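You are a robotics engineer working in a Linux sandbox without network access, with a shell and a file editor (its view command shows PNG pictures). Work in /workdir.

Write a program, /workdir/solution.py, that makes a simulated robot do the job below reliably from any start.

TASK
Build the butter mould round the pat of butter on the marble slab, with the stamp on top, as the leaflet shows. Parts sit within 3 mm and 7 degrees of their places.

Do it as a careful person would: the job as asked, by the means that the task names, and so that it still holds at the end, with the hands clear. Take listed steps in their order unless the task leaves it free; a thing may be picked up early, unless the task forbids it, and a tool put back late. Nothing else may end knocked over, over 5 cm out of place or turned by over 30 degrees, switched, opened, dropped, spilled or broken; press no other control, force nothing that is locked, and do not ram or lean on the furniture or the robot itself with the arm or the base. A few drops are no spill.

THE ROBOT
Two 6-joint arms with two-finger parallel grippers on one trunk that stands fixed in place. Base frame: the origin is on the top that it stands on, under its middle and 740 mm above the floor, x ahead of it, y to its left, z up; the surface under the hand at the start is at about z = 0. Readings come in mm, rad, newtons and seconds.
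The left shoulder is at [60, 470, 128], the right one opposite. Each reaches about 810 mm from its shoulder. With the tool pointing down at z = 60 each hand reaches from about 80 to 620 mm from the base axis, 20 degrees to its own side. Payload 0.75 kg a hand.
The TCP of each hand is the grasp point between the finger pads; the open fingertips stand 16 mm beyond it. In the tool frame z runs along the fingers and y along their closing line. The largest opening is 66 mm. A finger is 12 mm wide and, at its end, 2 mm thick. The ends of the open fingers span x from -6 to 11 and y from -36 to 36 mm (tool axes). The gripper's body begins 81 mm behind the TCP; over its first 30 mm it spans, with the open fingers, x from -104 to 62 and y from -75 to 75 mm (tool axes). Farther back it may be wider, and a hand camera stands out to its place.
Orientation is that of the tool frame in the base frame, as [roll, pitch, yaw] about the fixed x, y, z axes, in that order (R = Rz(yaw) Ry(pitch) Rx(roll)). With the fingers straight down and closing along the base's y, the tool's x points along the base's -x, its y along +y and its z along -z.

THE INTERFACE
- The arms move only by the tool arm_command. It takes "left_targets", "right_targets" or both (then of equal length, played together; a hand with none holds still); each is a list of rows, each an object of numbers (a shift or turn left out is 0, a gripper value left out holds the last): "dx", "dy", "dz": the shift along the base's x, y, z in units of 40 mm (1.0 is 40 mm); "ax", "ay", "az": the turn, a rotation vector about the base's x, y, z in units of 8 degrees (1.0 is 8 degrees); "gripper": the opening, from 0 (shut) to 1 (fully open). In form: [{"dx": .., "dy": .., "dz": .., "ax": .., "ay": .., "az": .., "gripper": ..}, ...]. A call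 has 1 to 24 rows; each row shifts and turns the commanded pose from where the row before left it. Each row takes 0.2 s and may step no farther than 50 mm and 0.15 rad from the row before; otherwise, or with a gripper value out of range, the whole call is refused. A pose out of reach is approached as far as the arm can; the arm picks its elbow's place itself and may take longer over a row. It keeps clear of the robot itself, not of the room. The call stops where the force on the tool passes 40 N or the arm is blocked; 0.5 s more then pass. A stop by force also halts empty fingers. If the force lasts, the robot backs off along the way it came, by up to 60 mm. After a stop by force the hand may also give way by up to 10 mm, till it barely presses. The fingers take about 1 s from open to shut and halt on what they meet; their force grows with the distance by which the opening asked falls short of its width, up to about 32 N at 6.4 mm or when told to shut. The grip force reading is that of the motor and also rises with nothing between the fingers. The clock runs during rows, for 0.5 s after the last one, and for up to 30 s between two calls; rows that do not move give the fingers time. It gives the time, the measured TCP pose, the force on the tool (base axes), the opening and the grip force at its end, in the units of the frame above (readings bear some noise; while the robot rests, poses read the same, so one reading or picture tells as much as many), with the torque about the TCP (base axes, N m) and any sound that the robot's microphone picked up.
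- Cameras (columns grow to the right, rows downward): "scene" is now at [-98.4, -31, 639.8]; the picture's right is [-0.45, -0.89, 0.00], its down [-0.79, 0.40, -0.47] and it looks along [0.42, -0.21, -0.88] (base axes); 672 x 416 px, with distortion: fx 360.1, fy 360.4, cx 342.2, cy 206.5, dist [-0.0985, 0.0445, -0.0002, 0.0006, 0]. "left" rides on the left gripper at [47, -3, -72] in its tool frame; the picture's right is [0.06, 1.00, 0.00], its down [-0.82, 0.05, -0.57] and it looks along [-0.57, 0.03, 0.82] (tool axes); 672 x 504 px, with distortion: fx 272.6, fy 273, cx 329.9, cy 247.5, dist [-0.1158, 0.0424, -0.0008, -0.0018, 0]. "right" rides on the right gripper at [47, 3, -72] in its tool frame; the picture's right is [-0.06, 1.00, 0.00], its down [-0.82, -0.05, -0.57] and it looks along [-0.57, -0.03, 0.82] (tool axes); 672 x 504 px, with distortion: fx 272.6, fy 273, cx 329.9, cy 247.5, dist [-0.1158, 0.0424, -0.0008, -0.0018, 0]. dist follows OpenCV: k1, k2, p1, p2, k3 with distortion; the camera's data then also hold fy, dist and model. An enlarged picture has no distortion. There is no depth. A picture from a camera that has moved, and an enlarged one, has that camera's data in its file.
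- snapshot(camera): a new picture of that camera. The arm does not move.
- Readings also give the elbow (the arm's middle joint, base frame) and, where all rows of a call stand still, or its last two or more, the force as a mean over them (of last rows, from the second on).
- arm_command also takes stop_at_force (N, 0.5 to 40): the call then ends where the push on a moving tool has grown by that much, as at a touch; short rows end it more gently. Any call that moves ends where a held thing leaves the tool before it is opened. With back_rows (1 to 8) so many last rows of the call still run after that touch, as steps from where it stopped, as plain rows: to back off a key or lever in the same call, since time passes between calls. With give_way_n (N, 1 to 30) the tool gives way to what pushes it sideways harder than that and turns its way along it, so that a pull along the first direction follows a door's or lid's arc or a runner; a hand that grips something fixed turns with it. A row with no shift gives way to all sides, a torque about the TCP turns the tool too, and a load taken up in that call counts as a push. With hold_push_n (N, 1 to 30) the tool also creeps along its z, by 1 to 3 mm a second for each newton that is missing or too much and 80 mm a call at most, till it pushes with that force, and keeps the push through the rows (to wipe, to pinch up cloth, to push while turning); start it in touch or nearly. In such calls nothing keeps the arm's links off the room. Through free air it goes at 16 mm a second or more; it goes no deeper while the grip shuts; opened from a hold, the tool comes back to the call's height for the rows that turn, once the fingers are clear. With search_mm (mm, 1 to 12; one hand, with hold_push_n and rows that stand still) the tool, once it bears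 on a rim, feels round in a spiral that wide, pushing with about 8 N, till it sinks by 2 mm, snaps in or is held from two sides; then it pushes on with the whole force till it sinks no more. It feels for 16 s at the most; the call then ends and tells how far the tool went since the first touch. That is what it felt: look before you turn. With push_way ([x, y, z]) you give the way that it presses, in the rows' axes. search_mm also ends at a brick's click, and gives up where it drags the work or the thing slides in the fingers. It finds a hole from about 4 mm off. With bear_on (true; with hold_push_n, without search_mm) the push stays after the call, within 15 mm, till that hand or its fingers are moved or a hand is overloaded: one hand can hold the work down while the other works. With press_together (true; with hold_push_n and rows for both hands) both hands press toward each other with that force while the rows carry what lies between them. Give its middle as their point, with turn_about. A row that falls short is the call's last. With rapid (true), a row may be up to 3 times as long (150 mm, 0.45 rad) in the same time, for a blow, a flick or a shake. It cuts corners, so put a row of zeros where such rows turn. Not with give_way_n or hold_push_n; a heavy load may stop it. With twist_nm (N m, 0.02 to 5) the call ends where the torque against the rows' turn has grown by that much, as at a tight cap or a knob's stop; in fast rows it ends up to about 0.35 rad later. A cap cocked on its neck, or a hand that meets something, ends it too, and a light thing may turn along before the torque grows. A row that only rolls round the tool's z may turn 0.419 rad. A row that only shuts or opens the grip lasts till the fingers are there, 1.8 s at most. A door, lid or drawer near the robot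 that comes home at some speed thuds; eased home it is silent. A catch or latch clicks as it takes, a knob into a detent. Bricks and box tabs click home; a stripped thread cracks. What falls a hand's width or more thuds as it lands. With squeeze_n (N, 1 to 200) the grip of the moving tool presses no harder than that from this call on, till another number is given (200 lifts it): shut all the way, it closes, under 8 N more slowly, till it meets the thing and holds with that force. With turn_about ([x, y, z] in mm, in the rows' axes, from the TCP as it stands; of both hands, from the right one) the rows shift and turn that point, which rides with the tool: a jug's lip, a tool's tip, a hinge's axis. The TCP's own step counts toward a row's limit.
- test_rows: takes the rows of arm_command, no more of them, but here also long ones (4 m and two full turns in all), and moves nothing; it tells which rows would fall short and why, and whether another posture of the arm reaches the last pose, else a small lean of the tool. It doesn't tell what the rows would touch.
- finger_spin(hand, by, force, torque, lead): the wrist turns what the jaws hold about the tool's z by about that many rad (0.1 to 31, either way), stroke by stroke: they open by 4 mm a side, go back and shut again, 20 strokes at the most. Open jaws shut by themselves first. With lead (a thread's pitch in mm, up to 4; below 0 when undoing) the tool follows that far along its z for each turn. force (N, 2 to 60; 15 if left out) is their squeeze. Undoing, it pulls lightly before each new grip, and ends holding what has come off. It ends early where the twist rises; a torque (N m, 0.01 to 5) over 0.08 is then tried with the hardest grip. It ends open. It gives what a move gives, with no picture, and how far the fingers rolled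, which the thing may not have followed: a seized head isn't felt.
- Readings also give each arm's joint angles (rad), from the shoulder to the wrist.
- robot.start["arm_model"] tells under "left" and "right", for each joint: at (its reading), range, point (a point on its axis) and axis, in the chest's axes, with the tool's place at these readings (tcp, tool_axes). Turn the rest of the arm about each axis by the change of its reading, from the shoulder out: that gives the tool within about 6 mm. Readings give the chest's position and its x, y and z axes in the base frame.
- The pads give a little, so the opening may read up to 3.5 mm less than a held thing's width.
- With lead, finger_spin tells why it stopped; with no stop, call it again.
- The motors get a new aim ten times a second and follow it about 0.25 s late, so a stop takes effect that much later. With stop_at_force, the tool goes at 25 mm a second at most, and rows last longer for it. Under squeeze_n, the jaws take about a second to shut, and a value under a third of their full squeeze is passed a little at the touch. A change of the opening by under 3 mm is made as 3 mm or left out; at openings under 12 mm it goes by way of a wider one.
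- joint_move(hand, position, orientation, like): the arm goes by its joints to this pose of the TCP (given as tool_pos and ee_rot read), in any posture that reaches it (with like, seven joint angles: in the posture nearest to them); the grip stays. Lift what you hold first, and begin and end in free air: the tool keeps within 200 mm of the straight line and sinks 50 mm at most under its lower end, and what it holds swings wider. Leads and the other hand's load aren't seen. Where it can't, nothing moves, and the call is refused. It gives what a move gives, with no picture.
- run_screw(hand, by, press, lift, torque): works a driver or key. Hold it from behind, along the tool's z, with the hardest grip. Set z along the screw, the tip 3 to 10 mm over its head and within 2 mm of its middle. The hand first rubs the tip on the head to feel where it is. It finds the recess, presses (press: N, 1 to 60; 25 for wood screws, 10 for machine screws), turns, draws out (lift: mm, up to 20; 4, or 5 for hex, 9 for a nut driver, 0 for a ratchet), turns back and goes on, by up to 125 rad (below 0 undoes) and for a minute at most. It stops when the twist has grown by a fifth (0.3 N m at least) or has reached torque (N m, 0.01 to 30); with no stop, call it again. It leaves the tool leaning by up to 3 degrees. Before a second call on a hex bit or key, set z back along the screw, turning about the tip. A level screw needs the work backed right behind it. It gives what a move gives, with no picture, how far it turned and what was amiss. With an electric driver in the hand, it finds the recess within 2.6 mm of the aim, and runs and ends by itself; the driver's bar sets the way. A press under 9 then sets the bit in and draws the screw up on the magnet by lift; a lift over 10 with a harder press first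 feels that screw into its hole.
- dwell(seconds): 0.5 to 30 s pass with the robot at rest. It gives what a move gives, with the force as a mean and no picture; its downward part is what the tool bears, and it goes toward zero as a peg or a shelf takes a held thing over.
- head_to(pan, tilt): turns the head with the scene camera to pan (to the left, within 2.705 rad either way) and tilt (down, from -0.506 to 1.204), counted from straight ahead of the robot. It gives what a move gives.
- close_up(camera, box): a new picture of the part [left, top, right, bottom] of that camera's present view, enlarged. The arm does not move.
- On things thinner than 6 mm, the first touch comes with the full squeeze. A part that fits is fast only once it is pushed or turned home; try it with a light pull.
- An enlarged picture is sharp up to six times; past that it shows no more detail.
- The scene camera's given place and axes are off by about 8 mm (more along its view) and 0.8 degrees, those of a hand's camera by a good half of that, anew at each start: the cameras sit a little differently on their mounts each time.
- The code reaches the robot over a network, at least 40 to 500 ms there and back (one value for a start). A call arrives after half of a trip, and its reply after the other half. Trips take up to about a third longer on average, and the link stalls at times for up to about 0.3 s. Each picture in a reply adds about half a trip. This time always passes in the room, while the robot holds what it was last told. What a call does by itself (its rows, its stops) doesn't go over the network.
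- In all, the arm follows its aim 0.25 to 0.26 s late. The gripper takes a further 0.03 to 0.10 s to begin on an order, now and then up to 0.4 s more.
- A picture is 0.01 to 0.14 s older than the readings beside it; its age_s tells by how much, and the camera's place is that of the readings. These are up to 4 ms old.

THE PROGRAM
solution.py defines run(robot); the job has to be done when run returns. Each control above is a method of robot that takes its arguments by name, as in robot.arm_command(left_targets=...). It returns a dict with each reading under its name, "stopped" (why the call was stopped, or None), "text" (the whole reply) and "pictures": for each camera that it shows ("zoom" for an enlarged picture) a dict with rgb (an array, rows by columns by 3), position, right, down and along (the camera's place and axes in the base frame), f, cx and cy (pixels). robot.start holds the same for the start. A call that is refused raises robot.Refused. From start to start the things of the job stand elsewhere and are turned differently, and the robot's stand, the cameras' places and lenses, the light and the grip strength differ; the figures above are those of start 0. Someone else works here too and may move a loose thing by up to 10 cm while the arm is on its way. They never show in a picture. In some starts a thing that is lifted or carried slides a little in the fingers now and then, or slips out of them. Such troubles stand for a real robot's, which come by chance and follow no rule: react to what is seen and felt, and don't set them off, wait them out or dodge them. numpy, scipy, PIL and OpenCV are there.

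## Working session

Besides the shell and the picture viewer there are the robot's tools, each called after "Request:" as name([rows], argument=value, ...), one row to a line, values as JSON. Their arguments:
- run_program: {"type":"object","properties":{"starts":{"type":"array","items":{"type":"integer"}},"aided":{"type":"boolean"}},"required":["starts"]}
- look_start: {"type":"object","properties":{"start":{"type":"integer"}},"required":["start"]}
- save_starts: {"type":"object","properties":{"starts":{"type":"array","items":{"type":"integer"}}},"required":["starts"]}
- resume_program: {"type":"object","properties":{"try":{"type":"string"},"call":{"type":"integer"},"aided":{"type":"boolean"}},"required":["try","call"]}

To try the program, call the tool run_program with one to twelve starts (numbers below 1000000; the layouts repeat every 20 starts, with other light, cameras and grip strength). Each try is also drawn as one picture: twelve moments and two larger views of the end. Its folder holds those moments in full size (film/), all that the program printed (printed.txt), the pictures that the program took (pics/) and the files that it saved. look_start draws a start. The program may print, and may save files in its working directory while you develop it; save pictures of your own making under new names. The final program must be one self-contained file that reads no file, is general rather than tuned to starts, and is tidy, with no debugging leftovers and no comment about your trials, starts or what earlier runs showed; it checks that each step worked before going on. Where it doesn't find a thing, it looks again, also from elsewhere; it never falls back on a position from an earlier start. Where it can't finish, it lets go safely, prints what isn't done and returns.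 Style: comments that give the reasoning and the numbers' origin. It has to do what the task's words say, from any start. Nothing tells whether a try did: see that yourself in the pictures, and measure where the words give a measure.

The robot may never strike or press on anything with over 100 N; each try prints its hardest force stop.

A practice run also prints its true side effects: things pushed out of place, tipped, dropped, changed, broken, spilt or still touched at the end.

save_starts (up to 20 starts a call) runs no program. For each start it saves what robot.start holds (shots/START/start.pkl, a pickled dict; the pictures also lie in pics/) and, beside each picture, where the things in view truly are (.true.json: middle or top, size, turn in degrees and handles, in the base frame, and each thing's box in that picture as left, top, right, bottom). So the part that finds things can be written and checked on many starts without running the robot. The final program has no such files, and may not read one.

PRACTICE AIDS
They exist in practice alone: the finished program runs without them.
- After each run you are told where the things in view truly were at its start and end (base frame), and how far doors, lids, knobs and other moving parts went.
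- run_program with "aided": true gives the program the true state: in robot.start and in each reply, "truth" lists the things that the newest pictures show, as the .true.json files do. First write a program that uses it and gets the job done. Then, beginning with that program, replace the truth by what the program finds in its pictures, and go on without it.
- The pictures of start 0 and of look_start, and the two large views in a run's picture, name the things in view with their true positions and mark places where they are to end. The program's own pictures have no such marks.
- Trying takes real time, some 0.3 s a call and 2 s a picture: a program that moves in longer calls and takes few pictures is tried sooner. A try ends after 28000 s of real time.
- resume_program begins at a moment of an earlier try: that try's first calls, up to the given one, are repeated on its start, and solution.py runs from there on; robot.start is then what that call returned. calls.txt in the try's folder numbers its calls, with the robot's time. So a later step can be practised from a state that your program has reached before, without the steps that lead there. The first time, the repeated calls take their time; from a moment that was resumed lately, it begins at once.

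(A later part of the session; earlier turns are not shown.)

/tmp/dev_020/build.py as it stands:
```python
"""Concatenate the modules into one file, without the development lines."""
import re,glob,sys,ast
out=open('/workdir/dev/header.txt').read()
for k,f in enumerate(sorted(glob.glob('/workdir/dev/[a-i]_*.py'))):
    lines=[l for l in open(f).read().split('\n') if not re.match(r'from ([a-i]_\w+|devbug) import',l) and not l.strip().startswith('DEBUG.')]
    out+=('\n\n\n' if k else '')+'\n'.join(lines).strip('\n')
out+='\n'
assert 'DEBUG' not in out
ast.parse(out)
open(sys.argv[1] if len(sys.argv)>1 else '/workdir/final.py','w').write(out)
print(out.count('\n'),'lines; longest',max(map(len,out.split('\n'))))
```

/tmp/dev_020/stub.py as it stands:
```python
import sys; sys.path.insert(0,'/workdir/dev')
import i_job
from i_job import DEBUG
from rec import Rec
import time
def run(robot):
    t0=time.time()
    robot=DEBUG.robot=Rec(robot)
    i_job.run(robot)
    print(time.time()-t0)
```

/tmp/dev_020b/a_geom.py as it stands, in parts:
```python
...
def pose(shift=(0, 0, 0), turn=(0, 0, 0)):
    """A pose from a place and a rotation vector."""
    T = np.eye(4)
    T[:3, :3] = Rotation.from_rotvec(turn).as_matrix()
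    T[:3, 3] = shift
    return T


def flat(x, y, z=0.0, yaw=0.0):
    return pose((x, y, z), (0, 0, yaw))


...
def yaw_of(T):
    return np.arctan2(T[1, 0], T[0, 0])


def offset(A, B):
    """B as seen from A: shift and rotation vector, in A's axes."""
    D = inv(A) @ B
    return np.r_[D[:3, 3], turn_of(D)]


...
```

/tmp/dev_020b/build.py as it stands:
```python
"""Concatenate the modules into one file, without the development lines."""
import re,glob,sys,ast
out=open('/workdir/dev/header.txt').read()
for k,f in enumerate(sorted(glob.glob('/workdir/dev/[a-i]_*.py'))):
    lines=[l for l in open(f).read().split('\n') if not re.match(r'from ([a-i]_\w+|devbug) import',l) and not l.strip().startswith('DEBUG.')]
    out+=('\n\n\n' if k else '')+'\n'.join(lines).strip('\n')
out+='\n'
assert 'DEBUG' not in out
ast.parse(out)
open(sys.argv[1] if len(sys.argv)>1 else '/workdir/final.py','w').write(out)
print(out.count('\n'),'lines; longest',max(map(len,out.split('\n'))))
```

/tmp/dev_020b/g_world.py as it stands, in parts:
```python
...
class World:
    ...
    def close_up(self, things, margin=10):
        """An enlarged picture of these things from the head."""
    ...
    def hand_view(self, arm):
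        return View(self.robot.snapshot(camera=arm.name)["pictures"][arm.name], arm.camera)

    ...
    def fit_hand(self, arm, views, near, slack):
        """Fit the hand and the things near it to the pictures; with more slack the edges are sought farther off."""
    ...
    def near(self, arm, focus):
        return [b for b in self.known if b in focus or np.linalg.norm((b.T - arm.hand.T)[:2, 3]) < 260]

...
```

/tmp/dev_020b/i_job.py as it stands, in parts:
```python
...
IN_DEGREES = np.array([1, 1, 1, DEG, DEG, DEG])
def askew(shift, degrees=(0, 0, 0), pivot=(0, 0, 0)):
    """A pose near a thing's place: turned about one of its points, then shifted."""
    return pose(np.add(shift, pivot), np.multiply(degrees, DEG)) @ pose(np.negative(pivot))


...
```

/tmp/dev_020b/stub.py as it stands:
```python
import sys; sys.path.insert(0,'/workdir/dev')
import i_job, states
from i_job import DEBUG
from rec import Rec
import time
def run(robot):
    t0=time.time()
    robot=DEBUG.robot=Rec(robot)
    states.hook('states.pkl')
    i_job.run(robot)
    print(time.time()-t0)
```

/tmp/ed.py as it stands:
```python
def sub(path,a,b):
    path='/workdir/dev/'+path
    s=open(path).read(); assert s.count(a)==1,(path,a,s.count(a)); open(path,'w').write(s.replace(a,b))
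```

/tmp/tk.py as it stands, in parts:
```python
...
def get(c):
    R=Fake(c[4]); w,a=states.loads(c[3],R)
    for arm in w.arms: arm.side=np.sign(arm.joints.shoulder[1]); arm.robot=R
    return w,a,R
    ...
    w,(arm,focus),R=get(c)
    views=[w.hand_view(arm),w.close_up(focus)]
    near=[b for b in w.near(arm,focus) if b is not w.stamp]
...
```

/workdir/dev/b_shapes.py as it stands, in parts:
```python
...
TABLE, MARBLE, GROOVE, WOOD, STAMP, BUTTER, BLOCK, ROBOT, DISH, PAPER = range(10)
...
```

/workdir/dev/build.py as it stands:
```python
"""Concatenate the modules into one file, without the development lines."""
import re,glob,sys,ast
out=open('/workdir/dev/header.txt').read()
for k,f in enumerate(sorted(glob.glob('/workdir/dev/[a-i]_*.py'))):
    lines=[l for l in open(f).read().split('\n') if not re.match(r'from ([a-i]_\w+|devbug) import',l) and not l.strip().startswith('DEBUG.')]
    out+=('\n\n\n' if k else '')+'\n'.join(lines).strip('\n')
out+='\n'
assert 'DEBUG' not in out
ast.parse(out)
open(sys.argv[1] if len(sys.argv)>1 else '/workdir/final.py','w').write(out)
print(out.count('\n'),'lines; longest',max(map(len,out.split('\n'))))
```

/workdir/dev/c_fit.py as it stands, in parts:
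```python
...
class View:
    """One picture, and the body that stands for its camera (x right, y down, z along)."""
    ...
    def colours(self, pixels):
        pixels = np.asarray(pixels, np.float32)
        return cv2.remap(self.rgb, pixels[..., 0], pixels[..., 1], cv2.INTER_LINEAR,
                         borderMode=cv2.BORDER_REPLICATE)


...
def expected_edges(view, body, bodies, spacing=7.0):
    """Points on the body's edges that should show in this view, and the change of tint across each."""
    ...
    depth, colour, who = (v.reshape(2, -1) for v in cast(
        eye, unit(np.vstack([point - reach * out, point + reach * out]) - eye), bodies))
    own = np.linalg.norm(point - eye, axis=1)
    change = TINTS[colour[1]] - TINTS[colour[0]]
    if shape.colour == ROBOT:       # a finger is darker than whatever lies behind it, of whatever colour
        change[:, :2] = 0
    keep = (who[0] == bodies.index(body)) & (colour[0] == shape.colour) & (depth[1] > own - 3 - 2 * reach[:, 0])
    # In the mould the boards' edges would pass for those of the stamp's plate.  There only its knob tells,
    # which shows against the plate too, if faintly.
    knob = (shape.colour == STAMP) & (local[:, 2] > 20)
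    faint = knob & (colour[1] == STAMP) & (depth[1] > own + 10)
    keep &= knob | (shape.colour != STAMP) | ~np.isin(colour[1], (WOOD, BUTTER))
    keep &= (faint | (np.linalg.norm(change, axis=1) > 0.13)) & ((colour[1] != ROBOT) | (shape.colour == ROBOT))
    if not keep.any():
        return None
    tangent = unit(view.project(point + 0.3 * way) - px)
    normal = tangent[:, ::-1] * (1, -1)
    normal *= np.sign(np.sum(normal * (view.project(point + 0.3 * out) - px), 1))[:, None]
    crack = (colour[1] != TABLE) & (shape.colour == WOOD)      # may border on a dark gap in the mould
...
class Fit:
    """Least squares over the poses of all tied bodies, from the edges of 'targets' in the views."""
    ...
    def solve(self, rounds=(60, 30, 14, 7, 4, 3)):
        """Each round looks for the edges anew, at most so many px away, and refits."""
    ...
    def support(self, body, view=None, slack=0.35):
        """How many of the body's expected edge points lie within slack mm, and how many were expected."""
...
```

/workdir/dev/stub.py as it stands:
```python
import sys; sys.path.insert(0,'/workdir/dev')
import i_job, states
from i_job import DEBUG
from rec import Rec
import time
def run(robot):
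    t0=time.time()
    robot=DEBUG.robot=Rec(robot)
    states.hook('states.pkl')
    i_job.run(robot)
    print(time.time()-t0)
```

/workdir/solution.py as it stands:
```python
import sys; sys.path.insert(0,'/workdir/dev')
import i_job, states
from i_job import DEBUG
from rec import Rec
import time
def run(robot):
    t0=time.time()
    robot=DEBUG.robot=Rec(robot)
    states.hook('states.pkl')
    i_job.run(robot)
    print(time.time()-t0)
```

View /tmp/v.jpg

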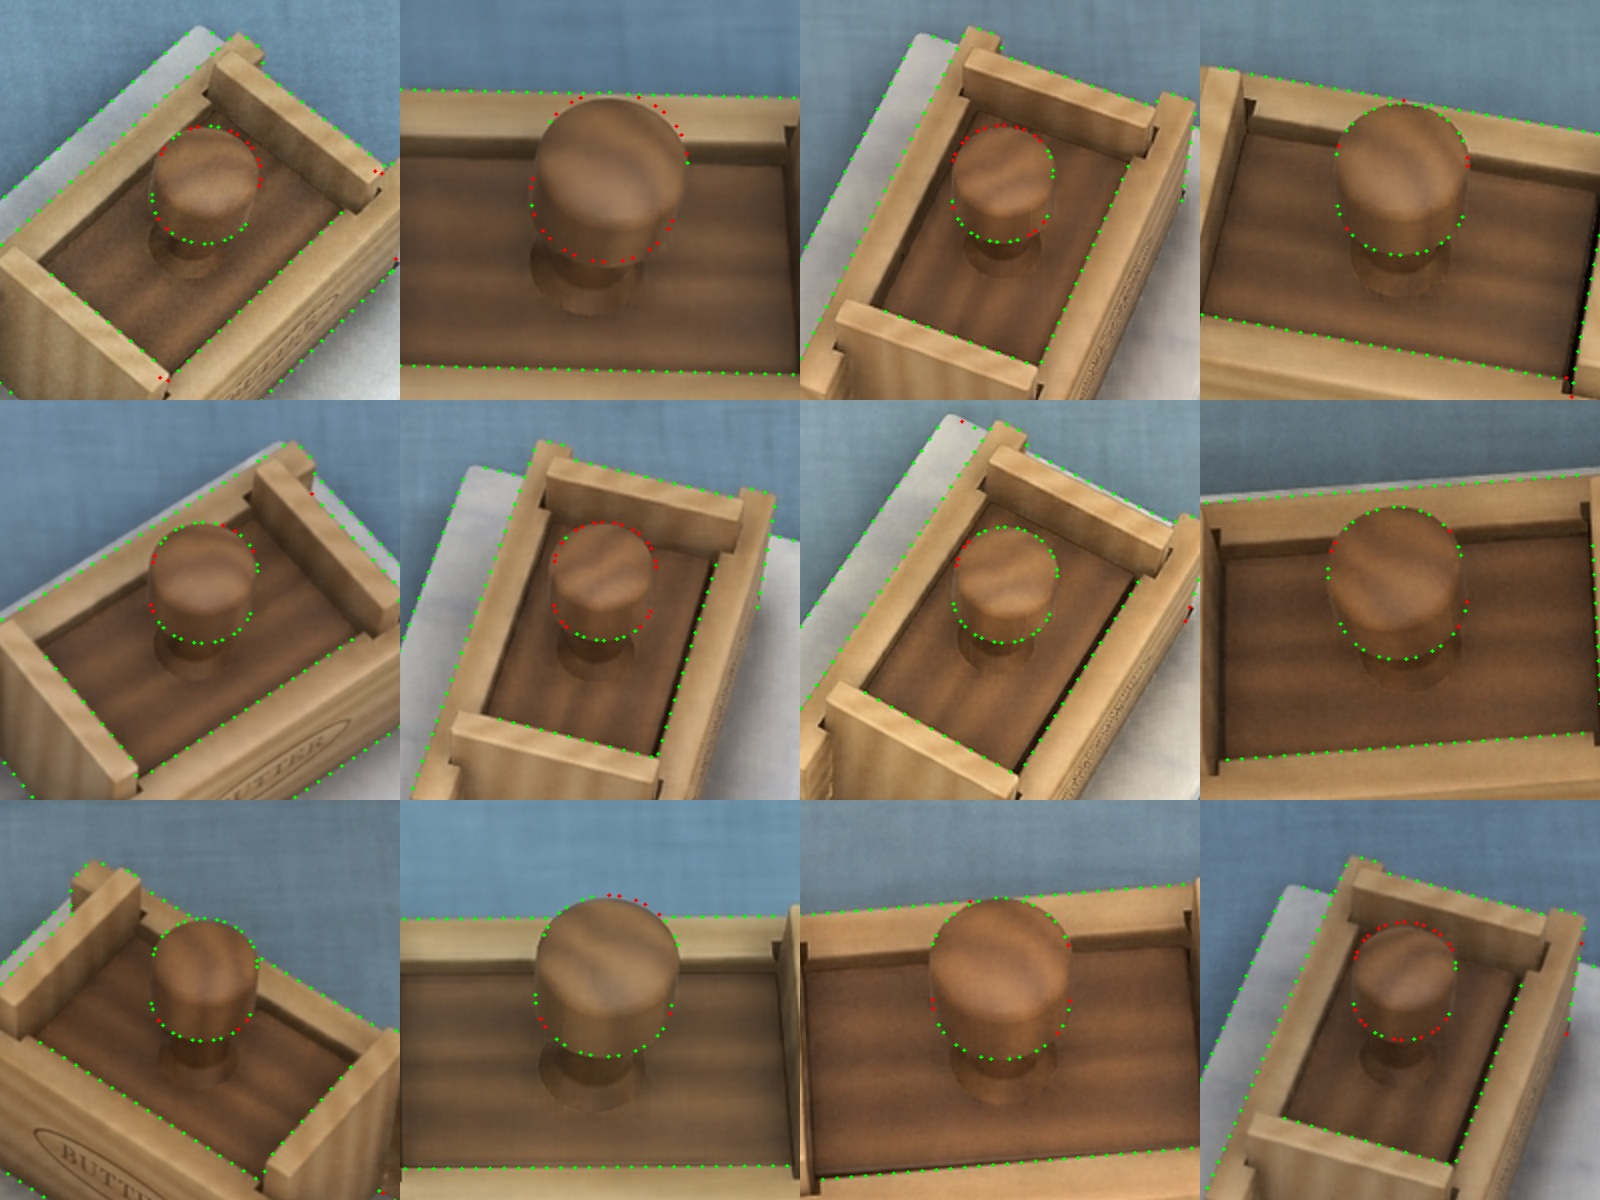

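```bash
cd /workdir && cat > /tmp/e2.py <<'EOF'
import sys; sys.path.insert(0,'/tmp')
from ed import sub
sub('c_fit.py','''    # which shows against the plate too, if faintly.
''','''    # which shows faintly even against the plate and against boards in shade.
''')
sub('c_fit.py','''faint = knob & (colour[1] == STAMP) & (depth[1] > own + 10)''','''faint = knob & np.isin(colour[1], (STAMP, WOOD)) & (depth[1] > own + 10)''')
EOF
python3 /tmp/e2.py; cat > /tmp/tk2.py <<'EOF'
import sys; sys.path.insert(0,'/tmp')
from tk import *
ims=[]
for c in cases:
    out=[]
    for d in ((0,0,0,0,0),(0,0,16,0,0),(0,0,8,10,0),(0,0,12,0,20),(0,0,12,0,-20),(0,0,8,-10,0)):
        w,a,R=get(c)
        true=flat(*c[5][:2],60,yaw_of(inv(w.slab.T)@w.stamp.T))
        rest=flat(0,0,60,np.round(yaw_of(true)/np.pi)*np.pi)@askew(d[:3],(*d[3:],0))
        w.stamp.T=w.slab.T@rest; w.stamp.put(w.slab,SEATED,rest); w.lost.discard(w.stamp)
        if c[2]=='look':
            arm,focus=a; views=[w.hand_view(arm),w.close_up(focus)]
            fit=w.fit_hand(arm,views,w.near(arm,focus),1)
        else:
            if R.calls[0][0]!='close_up': R.calls.pop(0)
            group=[b for b in w.group(w.slab) if b not in w.lost]
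            views=[w.close_up(group)]
            fit=Fit(views,group,w.bodies,[b.tie(2) for b in group]).solve((20,12,7,4,3))
        m=pose(w.stamp.shape.middle); e=offset(w.slab.T@true@m,w.stamp.T@m)/IN_DEGREES
        out.append(('%4.1f %4.1f %4.1f/%3.1f '%(*e[:3],np.linalg.norm(e[3:5])) if not out else '')+','.join('%d/%d'%fit.support(w.stamp,v,.7) for v in views))
    if out: print(c[0][:11].ljust(11),c[2][:4],' | '.join(out))
EOF
python3 /tmp/tk2.py
```

```text
019_start0  look  0.9 -0.2 -0.1/0.4 22/30,27/30 | 19/30,20/30 | 11/30,16/27 | 14/30,10/30 | 11/29,10/21 | 14/30,13/30
019_start0  surv  0.7 -0.4 -0.2/0.5 27/30 | 16/30 | 12/30 | 18/30 | 11/27 | 25/30
019_start1  look  0.4 -0.6 -0.7/0.8 21/30,8/10 | 18/30,4/8 | 13/30,10/11 | 10/29,3/19 | 11/25,0/0 | 14/30,6/9
019_start1  surv  0.1 -1.1 -0.0/1.4 26/30 | 14/30 | 24/30 | 18/32 | 9/33 | 13/30
019_start11 look  0.1 -0.5 -0.7/0.7 24/30,16/19 | 17/30,12/14 | 17/30,6/16 | 8/28,2/2 | 6/26,12/26 | 14/30,9/16
019_start11 surv -0.5 -0.5 -0.1/0.4 28/30 | 25/30 | 12/30 | 11/27 | 12/30 | 23/30
019_start13 look  0.5 -0.6 -0.6/1.3 23/41,16/23 | 18/41,14/20 | 8/41,12/22 | 15/30,4/20 | 10/30,5/16 | 7/30,14/27
019_start13 surv -0.2  0.1 -0.1/1.2 29/30 | 10/37 | 11/36 | 10/32 | 10/33 | 28/31
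019_start14 look  0.2 -0.7 -1.1/1.0 25/30,18/22 | 19/30,11/20 | 17/30,10/20 | 10/41,8/30 | 11/30,3/13 | 15/42,16/23
019_start14 surv  0.8 -0.4 -0.1/0.4 28/30 | 22/30 | 21/30 | 15/30 | 17/27 | 28/30
019_start2  look  0.2  0.5 -0.6/1.0 27/30,17/22 | 13/31,14/18 | 15/30,3/19 | 16/30,1/8 | 12/27,13/26 | 10/30,13/18
019_start2  surv -0.2  0.7 -0.4/1.4 24/30 | 19/30 | 8/30 | 11/26 | 15/30 | 21/30
019_start4  look  0.8  0.3 -0.9/1.7 21/30,19/20 | 17/30,16/17 | 10/30,12/19 | 5/30,13/25 | 12/30,2/6 | 12/30,4/14
019_start4  surv  1.5  0.2  0.1/0.8 30/30 | 21/30 | 21/30 | 13/30 | 11/27 | 14/30
019_start5  look  0.1 -0.6 -0.2/0.8 26/30,7/8 | 20/30,6/6 | 18/30,5/6 | 13/30,0/0 | 11/30,4/15 | 17/30,10/21
019_start5  surv  0.4  0.1  0.0/1.6 29/30 | 18/30 | 17/30 | 15/36 | 15/30 | 28/30
019_start7  look -0.3 -0.5 -0.8/0.9 25/30,21/25 | 22/30,12/21 | 12/30,9/20 | 6/30,11/20 | 13/30,2/32 | 8/30,19/25
019_start7  surv -0.6 -0.2 -0.7/1.7 27/30 | 12/30 | 8/28 | 10/31 | 9/33 | 27/30
020_start15 look -0.1  0.5 -0.6/1.0 26/30,17/19 | 23/30,14/16 | 9/30,13/16 | 8/30,5/24 | 9/30,7/23 | 14/30,17/20
020_start15 surv  0.2  0.8 -0.5/1.4 27/30 | 12/30 | 14/30 | 9/33 | 13/33 | 29/30
020_start3  look -0.6 -0.3 -0.5/0.9 22/30,19/20 | 18/48,11/15 | 13/30,10/15 | 10/46,5/16 | 10/31,8/25 | 15/48,19/20
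020_start3  surv -0.1  0.1 -0.1/1.1 29/30 | 16/31 | 11/30 | 11/30 | 14/37 | 27/30
020_start9  look -1.2  0.3 -0.1/0.3 24/30,23/30 | 19/30,16/30 | 11/31,11/30 | 10/30,2/26 | 11/30,6/30 | 9/44,13/30
020_start9  surv -1.7  0.0 -0.2/1.6 29/30 | 15/30 | 10/30 | 15/26 | 28/30 | 18/30
```

```bash
cd /workdir && cat > /tmp/tk4.py <<'EOF'
import sys; sys.path.insert(0,'/tmp')
from tk import *
# matched filter: slope along the knob's outline, over image shifts
for c in cases:
    if c[2]!='survey': continue
    w,a,R=get(c)
    true=flat(*c[5][:2],60,yaw_of(inv(w.slab.T)@w.stamp.T))
    w.stamp.T=w.slab.T@true; w.stamp.put(w.slab,SEATED,true); w.lost.discard(w.stamp)
    if R.calls[0][0]!='close_up': R.calls.pop(0)
    group=[b for b in w.group(w.slab) if b not in w.lost]
    v=w.close_up(group); Fit([v],group,w.bodies,[b.tie(2) for b in group]).solve((20,12,7,4,3))
    m=expected_edges(v,w.stamp,w.bodies); k=m['local'][:,2]>20; px,nr,sc=m['px'][k],m['normal'][k],m['scale'].mean()
    g=cv2.GaussianBlur(v.rgb,(0,0),1.0); tg=nr[:,::-1]*(1,-1)
    r=int(20/sc); sh=np.stack(np.meshgrid(np.arange(-r,r+1),np.arange(-r,r+1)),-1).reshape(-1,1,2)
    v2=View(dict(rgb=g,f=1,cx=0,cy=0),None)
    out=[]
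    d=sum(v2.colours(px+sh+nr+t*tg)-v2.colours(px+sh-nr+t*tg) for t in(-2,0,2))/6
    s=np.linalg.norm(d,axis=2); dist=np.linalg.norm(sh[:,0],axis=1)*sc
    for cap in (3,5,8):
        S=np.minimum(s,cap).mean(1); out.append('%.2f/%.2f'%(S[dist<1.5].max(),S[dist>4].max()))
    best=np.minimum(s,5).mean(1).argmax()
    print(c[0],round(sc,2),out,np.percentile(s[best],(10,25,50,75)),np.percentile(s,(25,50,75)))
EOF
python3 /tmp/tk4.py
```

```text
019_start0 0.54 ['2.91/2.91', '4.63/4.54', '6.71/6.21'] [ 3.62  5.79 11.06 18.35] [1.24 2.57 4.93]
019_start1 0.37 ['2.81/2.46', '4.24/3.31', '6.00/4.82'] [ 1.92  3.51  7.98 22.06] [0.63 1.29 2.49]
019_start11 0.54 ['2.82/2.98', '4.38/4.57', '6.67/6.38'] [ 3.56  3.98  7.99 14.73] [1.06 2.3  4.56]
019_start13 0.41 ['2.95/2.42', '4.80/3.28', '6.93/4.56'] [ 4.71  5.8  13.85 26.52] [0.71 1.46 2.81]
019_start14 0.52 ['2.84/2.98', '4.33/4.79', '6.20/7.19'] [ 4.86  7.77 10.11 12.47] [0.99 2.12 4.26]
019_start2 0.54 ['2.70/2.82', '4.26/4.30', '6.49/6.27'] [ 2.17  3.91 11.13 13.92] [1.07 2.29 4.71]
019_start4 0.54 ['2.98/2.91', '4.84/4.47', '7.29/6.56'] [ 4.97  6.56 11.08 18.24] [1.23 2.63 5.15]
019_start5 0.41 ['2.89/2.59', '4.50/3.98', '6.66/5.78'] [ 3.04  6.38 10.52 23.12] [0.71 1.39 2.52]
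019_start7 0.52 ['2.81/2.64', '4.42/3.50', '6.62/4.69'] [ 2.    5.61 11.9  14.36] [0.76 1.61 3.17]
020_start15 0.39 ['2.83/2.46', '4.34/3.20', '6.22/4.42'] [ 2.07  4.3  17.44 30.13] [0.6  1.28 2.55]
020_start3 0.39 ['2.82/2.43', '4.50/3.50', '6.70/5.13'] [ 2.07  6.57 10.44 22.48] [0.72 1.47 2.77]
020_start9 0.54 ['2.82/2.89', '4.21/4.24', '6.10/5.99'] [2.59 3.44 6.6  9.21] [0.96 2.03 4.3 ]
```

```bash
cd /workdir && cp dev/stub.py solution.py && rm -rf /tmp/dev_021 && cp -r dev /tmp/dev_021
```

```text
(no output)
```

Request:
run_program(starts=[3,6,9,15], aided=true)

```text
start 3: the program ran to its end; ended at 527 s after 332 calls; force stops 0; side effects: none; picture: runs/021_start3/film.png
truly, at the start (base frame, mm): grooved marble slab middle [219.0, 13.0, 12.0], turned -84.0 degrees; long mould side middle [354.0, -116.0, 39.0], turned -59.0 degrees; short mould end middle [177.0, 226.0, 41.0], turned -79.0 degrees; long mould side middle [402.0, -87.0, 39.0], turned -59.0 degrees; short mould end middle [187.0, 173.0, 41.0], turned -79.0 degrees; pat of butter middle [373.0, 209.0, 22.0], turned -105.0 degrees; butter stamp middle [155.0, -205.0, 28.0], turned 103.0 degrees; long slotted block middle [378.0, -101.0, 10.0], turned -59.0 degrees; butter dish middle [373.0, 209.0, 6.0], turned -109.0 degrees; leaflet middle [585.0, -35.0, 133.0], turned -98.0 degrees; small slotted block middle [182.0, 200.0, 10.0], turned -79.0 degrees
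truly, at the end (base frame, mm): grooved marble slab middle [219.0, 13.0, 12.0], turned -84.0 degrees; long mould side middle [250.0, 16.0, 45.0], turned 96.0 degrees; short mould end middle [214.0, 57.0, 57.0], turned -84.0 degrees; long mould side middle [189.0, 10.0, 45.0], turned -84.0 degrees; short mould end middle [224.0, -32.0, 57.0], turned 96.0 degrees; pat of butter middle [219.0, 13.0, 42.0], turned -84.0 degrees; butter stamp middle [219.0, 12.0, 88.0], turned 96.0 degrees; butter dish middle [373.0, 209.0, 6.0], turned -109.0 degrees; small slotted block middle [181.0, 204.0, 10.0], turned -78.0 degrees; long slotted block middle [377.0, -102.0, 10.0], turned -59.0 degrees
Looking again: the right arm stopped: stopped in row 5 (right hand): the held thing left the tool; the commanded pose is now the measured one
The mould is built.
609.0601835250854

start 6: the program ran to its end; ended at 413 s after 363 calls; force stops 0; side effects: none; picture: runs/021_start6/film.png
truly, at the start (base frame, mm): grooved marble slab middle [207.0, -8.0, 12.0], turned -81.0 degrees; long mould side middle [245.0, -209.0, 39.0], turned -106.0 degrees; short mould end middle [41.0, 157.0, 41.0], turned -108.0 degrees; long mould side middle [298.0, -224.0, 39.0], turned -106.0 degrees; short mould end middle [24.0, 105.0, 41.0], turned -108.0 degrees; pat of butter middle [248.0, 203.0, 22.0], turned -104.0 degrees; butter stamp middle [30.0, -119.0, 28.0], turned 176.0 degrees; leaflet middle [467.0, -92.0, 133.0], turned -92.0 degrees; butter dish middle [248.0, 203.0, 6.0], turned -108.0 degrees; long slotted block middle [272.0, -217.0, 10.0], turned -106.0 degrees; small slotted block middle [32.0, 131.0, 10.0], turned -108.0 degrees
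truly, at the end (base frame, mm): grooved marble slab middle [207.0, -8.0, 12.0], turned -81.0 degrees; long mould side middle [177.0, -12.0, 45.0], turned -81.0 degrees; short mould end middle [200.0, 37.0, 57.0], turned -81.0 degrees; long mould side middle [237.0, -3.0, 45.0], turned 99.0 degrees; short mould end middle [213.0, -52.0, 57.0], turned -81.0 degrees; pat of butter middle [205.0, -8.0, 42.0], turned -81.0 degrees; butter stamp middle [207.0, -8.0, 88.0], turned 99.0 degrees; long slotted block middle [271.0, -217.0, 10.0], turned -107.0 degrees; butter dish middle [248.0, 203.0, 6.0], turned -108.0 degrees; leaflet middle [467.0, -92.0, 133.0], turned -92.0 degrees; small slotted block middle [33.0, 133.0, 10.0], turned -108.0 degrees
The mould is built.
549.9468789100647

start 9: the program ran to its end; ended at 433 s after 338 calls; force stops 0; side effects: none; picture: runs/021_start9/film.png
truly, at the start (base frame, mm): grooved marble slab middle [332.0, -47.0, 12.0], turned -20.0 degrees; long mould side middle [345.0, -236.0, 39.0], turned -84.0 degrees; short mould end middle [300.0, 178.0, 41.0], turned -103.0 degrees; long mould side middle [401.0, -230.0, 39.0], turned -84.0 degrees; short mould end middle [288.0, 125.0, 41.0], turned -103.0 degrees; pat of butter middle [444.0, 134.0, 22.0], turned -85.0 degrees; butter stamp middle [89.0, -240.0, 28.0], turned -20.0 degrees; small slotted block middle [294.0, 152.0, 10.0], turned -103.0 degrees; butter dish middle [444.0, 134.0, 6.0], turned -89.0 degrees; long slotted block middle [373.0, -233.0, 10.0], turned -84.0 degrees; leaflet middle [638.0, 9.0, 133.0], turned -85.0 degrees
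truly, at the end (base frame, mm): grooved marble slab middle [332.0, -47.0, 12.0], turned -20.0 degrees; long mould side middle [322.0, -76.0, 45.0], turned -20.0 degrees; short mould end middle [290.0, -32.0, 57.0], turned 160.0 degrees; long mould side middle [342.0, -18.0, 45.0], turned 160.0 degrees; short mould end middle [374.0, -63.0, 57.0], turned 160.0 degrees; pat of butter middle [331.0, -48.0, 42.0], turned -21.0 degrees; butter stamp middle [333.0, -48.0, 88.0], turned 161.0 degrees; long slotted block middle [373.0, -233.0, 10.0], turned -84.0 degrees; small slotted block middle [294.0, 153.0, 10.0], turned -103.0 degrees; butter dish middle [444.0, 134.0, 6.0], turned -89.0 degrees
The mould is built.
547.1720836162567

start 15: the program ran to its end; ended at 447 s after 355 calls; force stops 0; side effects: none; picture: runs/021_start15/film.png
truly, at the start (base frame, mm): grooved marble slab middle [276.0, -65.0, 12.0], turned -88.0 degrees; long mould side middle [351.0, -301.0, 39.0], turned -67.0 degrees; short mould end middle [261.0, 133.0, 41.0], turned -109.0 degrees; long mould side middle [402.0, -279.0, 39.0], turned -67.0 degrees; short mould end middle [243.0, 81.0, 41.0], turned -109.0 degrees; pat of butter middle [413.0, 182.0, 22.0], turned -65.0 degrees; butter stamp middle [137.0, -189.0, 28.0], turned -24.0 degrees; small slotted block middle [252.0, 107.0, 10.0], turned -109.0 degrees; butter dish middle [413.0, 182.0, 6.0], turned -69.0 degrees; long slotted block middle [376.0, -290.0, 10.0], turned -67.0 degrees; leaflet middle [612.0, -139.0, 133.0], turned -96.0 degrees
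truly, at the end (base frame, mm): grooved marble slab middle [276.0, -65.0, 12.0], turned -88.0 degrees; long mould side middle [245.0, -66.0, 45.0], turned -88.0 degrees; short mould end middle [275.0, -20.0, 57.0], turned 92.0 degrees; long mould side middle [306.0, -64.0, 45.0], turned 92.0 degrees; short mould end middle [277.0, -110.0, 57.0], turned 92.0 degrees; butter stamp middle [275.0, -65.0, 88.0], turned -89.0 degrees; long slotted block middle [374.0, -292.0, 10.0], turned -67.0 degrees; butter dish middle [413.0, 182.0, 6.0], turned -69.0 degrees; small slotted block middle [253.0, 111.0, 10.0], turned -109.0 degrees; leaflet middle [612.0, -139.0, 133.0], turned -96.0 degrees
The mould is built.
570.6914007663727
```

```bash
cd /workdir && python3 /tmp/score.py 021 && grep -n -E "PLAN|PUT|SETBACK|AGAIN|ABSENT|search|inspect|guess|TRUTH|marks|gripped|in hand" runs/021_start3/log.txt | cut -c1-190 | head -120
```

```text
021_start15 356 butter:1.4/1 stamp:1.0/1 side+:0.5/0 side-:0.5/0 end+:0.6/0 end-:0.6/0 again 0 absent 0 setb 0
021_start3 333 butter:0.0/0 stamp:1.0/0 side+:0.7/0 side-:0.4/0 end+:0.4/0 end-:0.8/0 again 0 absent 0 setb 1
021_start6 364 butter:2.0/0 stamp:0.0/0 side+:0.3/0 side-:0.8/0 end+:1.1/0 end-:0.6/0 again 0 absent 0 setb 0
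021_start9 339 butter:1.4/1 stamp:1.4/1 side+:0.5/0 side-:0.5/0 end+:0.7/0 end-:0.5/0 again 0 absent 1 setb 0
4:[11]       TRUTH grooved marble slab [219.0, 13.0, 12.0] yaw -84.0 tilt 0
5:[11]       TRUTH long mould side [354.0, -116.0, 39.0] yaw -59.0 tilt 0
6:[11]       TRUTH short mould end [177.0, 226.0, 41.0] yaw -79.0 tilt 0
7:[11]       TRUTH long mould side [402.0, -87.0, 39.0] yaw -59.0 tilt 0
8:[11]       TRUTH short mould end [187.0, 173.0, 41.0] yaw -79.0 tilt 0
9:[11]       TRUTH pat of butter [373.0, 209.0, 22.0] yaw -105.0 tilt 0
10:[11]       TRUTH butter stamp [155.0, -205.0, 28.0] yaw 103.0 tilt 0
11:[11]       TRUTH butter dish [373.0, 209.0, 6.0] yaw -109.0 tilt 0
12:[11]       TRUTH small slotted block [182.0, 200.0, 10.0] yaw -79.0 tilt 0
13:[11]       TRUTH long slotted block [378.0, -101.0, 10.0] yaw -59.0 tilt 0
18:[15] marks [-2.19  5.36]
19:[15] marks [-2.51  5.69]
20:[15] PLAN pat of butter left 0.3 True 45 [219.1    9.95  24.  ] 
23:[19]       TRUTH leaflet [585.0, -35.0, 133.0] yaw -98.0 tilt 0
32:[29] gripped 43.2 3.5
34:[32]       TRUTH pat of butter [372.0, 210.0, 60.0] yaw -106.0 tilt 1
35:[32] in hand [-0.42  0.01 -1.37  0.48  2.31  0.08]
36:[32] PLAN pat of butter left 0.3 True 45 [219.77   9.85  24.  ] held
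39:[35]       TRUTH pat of butter [218.0, 11.0, 76.0] yaw -83.0 tilt 2
42:[38]       TRUTH pat of butter [220.0, 12.0, 58.0] yaw -85.0 tilt 2
46:[41]       TRUTH pat of butter [220.0, 13.0, 49.0] yaw -85.0 tilt 2
51:[48] PUT pat of butter [ 0.41  0.11  0.24  0.57  0.1  -0.23] pat [ 0.41  0.11 24.24]
52:[48] PLAN long side right 0.6 True 11 [249.3   13.04  14.06] 
62:[61] gripped 9.9 32.8
64:[64]       TRUTH long mould side [353.0, -116.0, 77.0] yaw -59.0 tilt 1
65:[64] in hand [-0.84  0.01 -0.28  0.4  -0.29  0.01]
66:[64] PLAN long side right 0.5 True 11 [249.37  13.1   14.06] held
69:[68]       TRUTH long mould side [258.0, 16.0, 104.0] yaw 96.0 tilt 3
72:[71]       TRUTH long mould side [261.0, 20.0, 71.0] yaw 96.0 tilt 12
73:[71]       TRUTH long mould side [401.0, -87.0, 39.0] yaw -59.0 tilt 0
77:[74]       TRUTH long mould side [255.0, 17.0, 65.0] yaw 95.0 tilt 13
82:[82]       TRUTH long mould side [250.0, 12.0, 57.0] yaw 97.0 tilt 6
87:[88]       TRUTH long mould side [250.0, 15.0, 45.0] yaw 96.0 tilt 0
88:[88]       TRUTH long mould side [401.0, -87.0, 39.0] yaw -59.0 tilt 0
91:[93] PUT long side [-0.92 -0.08  0.12 -0.22 -0.01  0.2 ] pat [ 0.5   0.02 24.33]
92:[93] PLAN long side right 0.7 True 11 [188.73   6.78  14.07] 
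102:[106] gripped 9.9 32.9
104:[109]       TRUTH long mould side [401.0, -87.0, 77.0] yaw -59.0 tilt 1
105:[109] in hand [ 0.76 -0.04 -0.38 -0.7  -0.11 -0.1 ]
106:[109] PLAN long side right 0.4 True 11 [189.21   6.39  14.07] held
109:[112]       TRUTH long mould side [182.0, 9.0, 113.0] yaw -84.0 tilt 1
112:[115]       TRUTH long mould side [250.0, 15.0, 45.0] yaw 96.0 tilt 0
113:[115]       TRUTH long mould side [180.0, 9.0, 71.0] yaw -83.0 tilt 11
119:[122]       TRUTH long mould side [183.0, 11.0, 57.0] yaw -83.0 tilt 12
122:[126]       TRUTH long mould side [189.0, 4.0, 58.0] yaw -84.0 tilt 8
125:[129]       TRUTH long mould side [250.0, 15.0, 45.0] yaw 96.0 tilt 0
126:[129]       TRUTH long mould side [189.0, 8.0, 49.0] yaw -84.0 tilt 2
131:[137] PUT long side [ 0.91 -0.03  0.12  0.3   0.06 -0.15] pat [ 0.73 -0.2  24.04]
132:[137] PLAN short end left 0.2 True 8 [214.39  54.59  24.18] 
143:[151] gripped 6.7 33.3
145:[154]       TRUTH short mould end [186.0, 174.0, 83.0] yaw -79.0 tilt 1
146:[154] in hand [-0.68 -0.08 -0.72 -0.31  0.18  0.1 ]
147:[154] PLAN short end left 0.6 True 8 [223.62 -34.8   24.04] held
150:[158]       TRUTH short mould end [226.0, -36.0, 132.0] yaw 96.0 tilt 2
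156:[163]       TRUTH short mould end [177.0, 228.0, 41.0] yaw -79.0 tilt 0
157:[163]       TRUTH short mould end [229.0, -32.0, 118.0] yaw 96.0 tilt 9
162:[166]       TRUTH short mould end [229.0, -33.0, 107.0] yaw 96.0 tilt 9
171:[172]       TRUTH short mould end [232.0, -32.0, 97.0] yaw 96.0 tilt 9
176:[175]       TRUTH short mould end [177.0, 228.0, 41.0] yaw -79.0 tilt 0
177:[175]       TRUTH short mould end [223.0, -32.0, 79.0] yaw 96.0 tilt 1
182:[178]       TRUTH short mould end [224.0, -33.0, 63.0] yaw 96.0 tilt 2
190:[189] PUT short end [ 1.04 -0.41 -0.03  0.23  0.32  0.16] pat [ 0.3  -0.22 24.28]
191:[189] PLAN short end left 0.2 True 8 [214.23  54.71  24.19] 
200:[202] gripped 6.7 32.9
202:[205]       TRUTH short mould end [176.0, 231.0, 82.0] yaw -79.0 tilt 0
203:[205] in hand [ 1.51 -0.07  0.52 -0.   -0.14  0.27]
204:[205] PLAN short end left 0.1 True 8 [214.04  54.83  24.17] held
207:[208]       TRUTH short mould end [218.0, 55.0, 133.0] yaw -84.0 tilt 1
212:[212]       TRUTH short mould end [209.0, 56.0, 120.0] yaw -84.0 tilt 11
213:[212]       TRUTH short mould end [224.0, -33.0, 57.0] yaw 96.0 tilt 0
221:[218]       TRUTH short mould end [211.0, 57.0, 107.0] yaw -84.0 tilt 11
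233:[227]       TRUTH short mould end [208.0, 57.0, 98.0] yaw -85.0 tilt 11
238:[230]       TRUTH short mould end [214.0, 58.0, 80.0] yaw -85.0 tilt 1
239:[230]       TRUTH short mould end [224.0, -32.0, 57.0] yaw 95.0 tilt 0
248:[237]       TRUTH short mould end [214.0, 57.0, 62.0] yaw -85.0 tilt 0
253:[245] PUT short end [ 0.1   0.2  -0.33 -0.66 -0.1  -0.6 ] pat [ 0.16 -0.03 24.29]
254:[245] PLAN stamp right 0.4 True 27 [218.75   9.78  60.09] 
264:[258] gripped 26.4 33.3
265:[259] SETBACK the right arm stopped: stopped in row 5 (right hand): the held thing left the tool; the commanded pose is now the measured one
271:[267] PLAN stamp right 0.4 True 27 [218.87   9.85  60.12] 
280:[279] gripped 26.4 33.2
282:[282]       TRUTH butter stamp [154.0, -206.0, 69.0] yaw 103.0 tilt 0
283:[282] in hand [ 0.11  0.02 -0.67  0.12 -0.22  0.66]
284:[282] PLAN stamp right 0.3 True 27 [219.38  10.35  60.12] held
287:[285]       TRUTH butter stamp [219.0, 15.0, 140.0] yaw 94.0 tilt 0
291:[288]       TRUTH butter stamp [221.0, 14.0, 127.0] yaw 96.0 tilt 5
301:[296]       TRUTH butter stamp [218.0, 15.0, 118.0] yaw 96.0 tilt 5
311:[303]       TRUTH butter stamp [218.0, 14.0, 110.0] yaw 96.0 tilt 2
330:[317]       TRUTH butter stamp [217.0, 13.0, 99.0] yaw 96.0 tilt 3
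336:[325]       TRUTH butter stamp [219.0, 12.0, 88.0] yaw 96.0 tilt 0
337:[325] PUT stamp [-0.4   1.04 -0.36  0.38 -0.21 -0.02] pat [-0.52 -0.2  24.  ]
```

View /workdir/runs/021_start3/film.png

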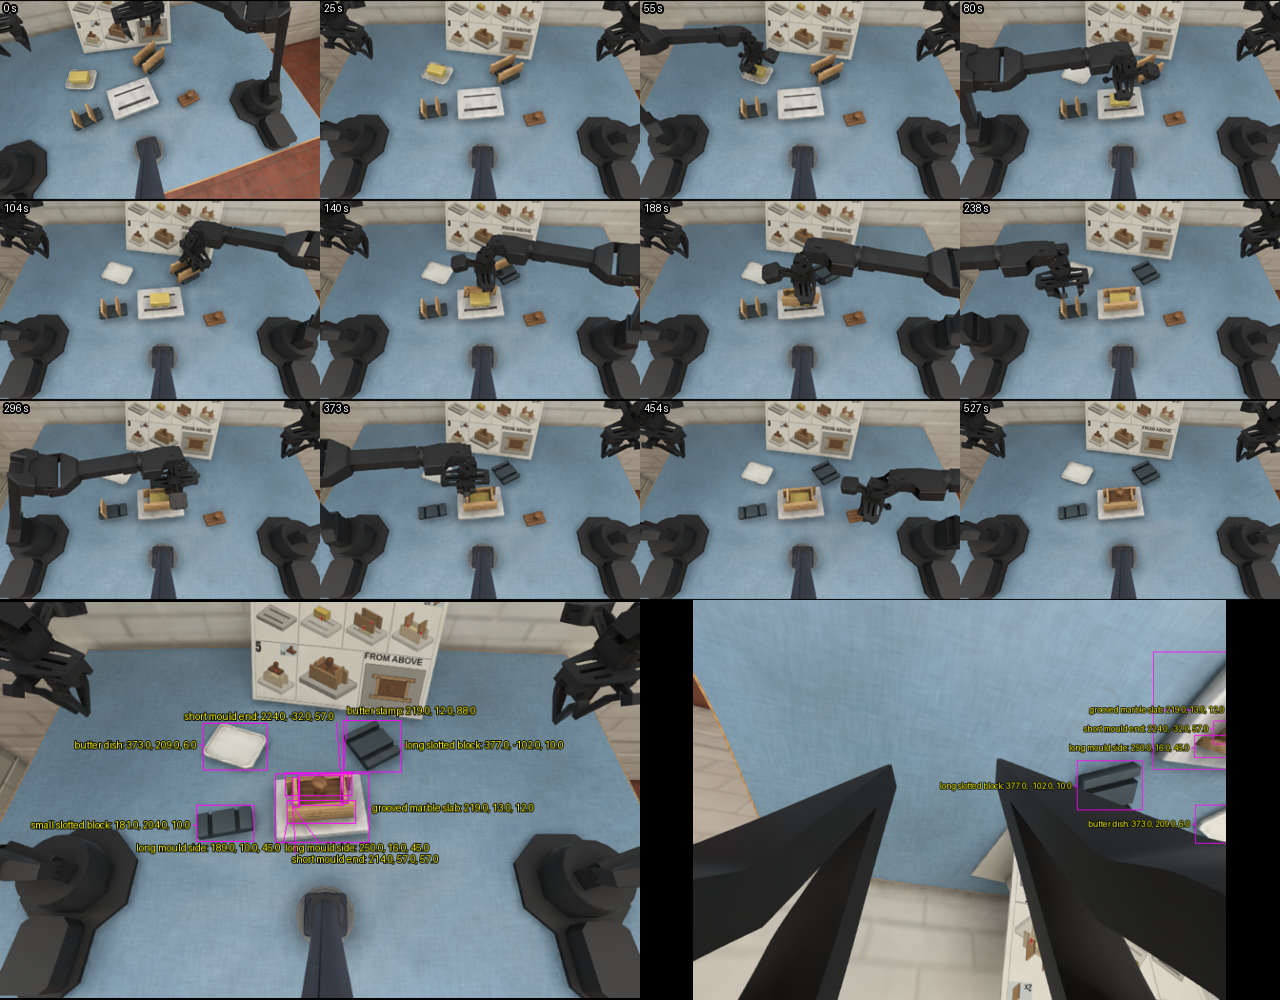

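```bash
cd /workdir && python3 dev/build.py && cp final.py solution.py && cp final.py /tmp/final_a.py && python3 -c "import solution"
```

```text
2128 lines; longest 131
```

Request:
run_program(starts=[21,22,27,30])

```text
start 21: the program ran to its end; ended at 515 s after 351 calls; force stops 0; side effects: none; picture: runs/022_start21/film.png
truly, at the start (base frame, mm): grooved marble slab middle [231.0, -95.0, 12.0], turned -91.0 degrees; long mould side middle [185.0, -309.0, 39.0], turned -88.0 degrees; short mould end middle [161.0, 120.0, 41.0], turned -100.0 degrees; long mould side middle [241.0, -307.0, 39.0], turned -88.0 degrees; short mould end middle [152.0, 67.0, 41.0], turned -100.0 degrees; pat of butter middle [304.0, 139.0, 22.0], turned -72.0 degrees; butter stamp middle [351.0, -147.0, 28.0], turned -80.0 degrees; butter dish middle [304.0, 139.0, 6.0], turned -76.0 degrees; small slotted block middle [157.0, 94.0, 10.0], turned -100.0 degrees; leaflet middle [530.0, -184.0, 133.0], turned -96.0 degrees; long slotted block middle [213.0, -308.0, 10.0], turned -88.0 degrees
truly, at the end (base frame, mm): grooved marble slab middle [231.0, -95.0, 12.0], turned -91.0 degrees; long mould side middle [201.0, -94.0, 45.0], turned -91.0 degrees; short mould end middle [161.0, 120.0, 41.0], turned -100.0 degrees; long mould side middle [248.0, 70.0, 14.0], turned 1.0 degrees; short mould end middle [152.0, 67.0, 41.0], turned -100.0 degrees; pat of butter middle [231.0, -95.0, 42.0], turned -90.0 degrees; butter stamp middle [351.0, -147.0, 28.0], turned -80.0 degrees; long slotted block middle [211.0, -308.0, 10.0], turned -88.0 degrees; butter dish middle [305.0, 139.0, 6.0], turned -76.0 degrees; leaflet middle [530.0,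 -184.0, 133.0], turned -96.0 degrees; small slotted block middle [157.0, 94.0, 10.0], turned -100.0 degrees
Looking again: the left arm stopped: stopped in row 8 (left hand): the held thing left the tool; the commanded pose is now the measured one
Looking again: the right arm stopped: stopped in row 8 (right hand): the held thing left the tool; the commanded pose is now the measured one
Looking again: the long side has come down on something
Looking again: no arm can bring the long side
Looking again: no arm can bring the long side
Looking again: not seen where expected: long side
Looking again: not seen where expected: long side
Looking again: not seen where expected: long side
Looking again: not seen where expected: long side
Looking again: not seen where expected: long side
Looking again: not seen where expected: long side
Looking again: not seen where expected: long side
Looking again: not seen where expected: long side
Looking again: not seen where expected: long side
Looking again: not seen where expected: long side
Looking again: not seen where expected: long side
Not finished.  Not in place: long side, short end, short end, stamp

start 22: the program ran to its end; ended at 459 s after 346 calls; force stops 0; side effects: none; picture: runs/022_start22/film.png
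truly, at the start (base frame, mm): grooved marble slab middle [287.0, -38.0, 12.0], turned 163.0 degrees; long mould side middle [381.0, -289.0, 39.0], turned -80.0 degrees; short mould end middle [167.0, 147.0, 41.0], turned -51.0 degrees; long mould side middle [436.0, -279.0, 39.0], turned -80.0 degrees; short mould end middle [201.0, 105.0, 41.0], turned -51.0 degrees; pat of butter middle [446.0, 146.0, 22.0], turned -82.0 degrees; butter stamp middle [76.0, -152.0, 28.0], turned 32.0 degrees; butter dish middle [446.0, 146.0, 6.0], turned -86.0 degrees; long slotted block middle [408.0, -284.0, 10.0], turned -80.0 degrees; small slotted block middle [184.0, 126.0, 10.0], turned -51.0 degrees; leaflet middle [618.0, -146.0, 133.0], turned -92.0 degrees
truly, at the end (base frame, mm): grooved marble slab middle [287.0, -38.0, 12.0], turned 163.0 degrees; long mould side middle [297.0, -10.0, 45.0], turned 163.0 degrees; short mould end middle [245.0, -26.0, 57.0], turned 163.0 degrees; long mould side middle [279.0, -69.0, 45.0], turned -17.0 degrees; short mould end middle [331.0, -52.0, 57.0], turned -17.0 degrees; pat of butter middle [288.0, -39.0, 42.0], turned 164.0 degrees; butter stamp middle [287.0, -41.0, 88.0], turned -17.0 degrees; long slotted block middle [408.0, -284.0, 10.0], turned -80.0 degrees; small slotted block middle [184.0, 127.0, 10.0], turned -51.0 degrees; butter dish middle [446.0, 146.0, 6.0], turned -86.0 degrees; leaflet middle [618.0, -146.0, 133.0], turned -92.0 degrees
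The mould is built.

start 27: the program ran to its end; ended at 370 s after 308 calls; force stops 0; side effects: none; picture: runs/022_start27/film.png
truly, at the start (base frame, mm): grooved marble slab middle [351.0, -48.0, 12.0], turned -129.0 degrees; long mould side middle [406.0, -248.0, 39.0], turned -114.0 degrees; short mould end middle [174.0, 141.0, 41.0], turned -114.0 degrees; long mould side middle [458.0, -271.0, 39.0], turned -114.0 degrees; short mould end middle [152.0, 91.0, 41.0], turned -114.0 degrees; pat of butter middle [432.0, 172.0, 22.0], turned -102.0 degrees; butter stamp middle [133.0, -172.0, 28.0], turned 35.0 degrees; butter dish middle [432.0, 172.0, 6.0], turned -106.0 degrees; small slotted block middle [163.0, 116.0, 10.0], turned -114.0 degrees; long slotted block middle [432.0, -260.0, 10.0], turned -114.0 degrees; leaflet middle [630.0, -131.0, 133.0], turned -91.0 degrees
truly, at the end (base frame, mm): grooved marble slab middle [351.0, -48.0, 12.0], turned -129.0 degrees; long mould side middle [327.0, -29.0, 45.0], turned -129.0 degrees; short mould end middle [379.0, -14.0, 57.0], turned -130.0 degrees; long mould side middle [374.0, -68.0, 45.0], turned 51.0 degrees; short mould end middle [322.0, -84.0, 57.0], turned -129.0 degrees; pat of butter middle [352.0, -48.0, 42.0], turned -130.0 degrees; butter stamp middle [349.0, -49.0, 88.0], turned 50.0 degrees; long slotted block middle [430.0, -259.0, 10.0], turned -114.0 degrees; butter dish middle [432.0, 172.0, 6.0], turned -106.0 degrees; small slotted block middle [162.0, 115.0, 10.0], turned -114.0 degrees
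The mould is built.

start 30: the program ran to its end; ended at 377 s after 320 calls; force stops 0; side effects: none; picture: runs/022_start30/film.png
truly, at the start (base frame, mm): grooved marble slab middle [361.0, -53.0, 12.0], turned 47.0 degrees; long mould side middle [320.0, -250.0, 39.0], turned -112.0 degrees; short mould end middle [176.0, 78.0, 41.0], turned -75.0 degrees; long mould side middle [372.0, -271.0, 39.0], turned -112.0 degrees; short mould end middle [191.0, 26.0, 41.0], turned -75.0 degrees; pat of butter middle [417.0, 146.0, 22.0], turned -84.0 degrees; butter stamp middle [134.0, -177.0, 28.0], turned -1.0 degrees; butter dish middle [417.0, 146.0, 6.0], turned -88.0 degrees; long slotted block middle [346.0, -260.0, 10.0], turned -112.0 degrees; small slotted block middle [183.0, 52.0, 10.0], turned -75.0 degrees; leaflet middle [608.0, -131.0, 133.0], turned -88.0 degrees
truly, at the end (base frame, mm): grooved marble slab middle [361.0, -53.0, 12.0], turned 47.0 degrees; long mould side middle [339.0, -32.0, 45.0], turned -133.0 degrees; short mould end middle [392.0, -20.0, 57.0], turned -133.0 degrees; long mould side middle [383.0, -74.0, 45.0], turned 47.0 degrees; short mould end middle [331.0, -86.0, 57.0], turned -133.0 degrees; pat of butter middle [361.0, -53.0, 42.0], turned -132.0 degrees; butter stamp middle [361.0, -53.0, 88.0], turned -133.0 degrees; long slotted block middle [344.0, -260.0, 10.0], turned -112.0 degrees; butter dish middle [417.0, 146.0, 6.0], turned -88.0 degrees; small slotted block middle [184.0, 49.0, 10.0], turned -74.0 degrees; leaflet middle [608.0, -131.0, 133.0], turned -88.0 degrees
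The mould is built.
```

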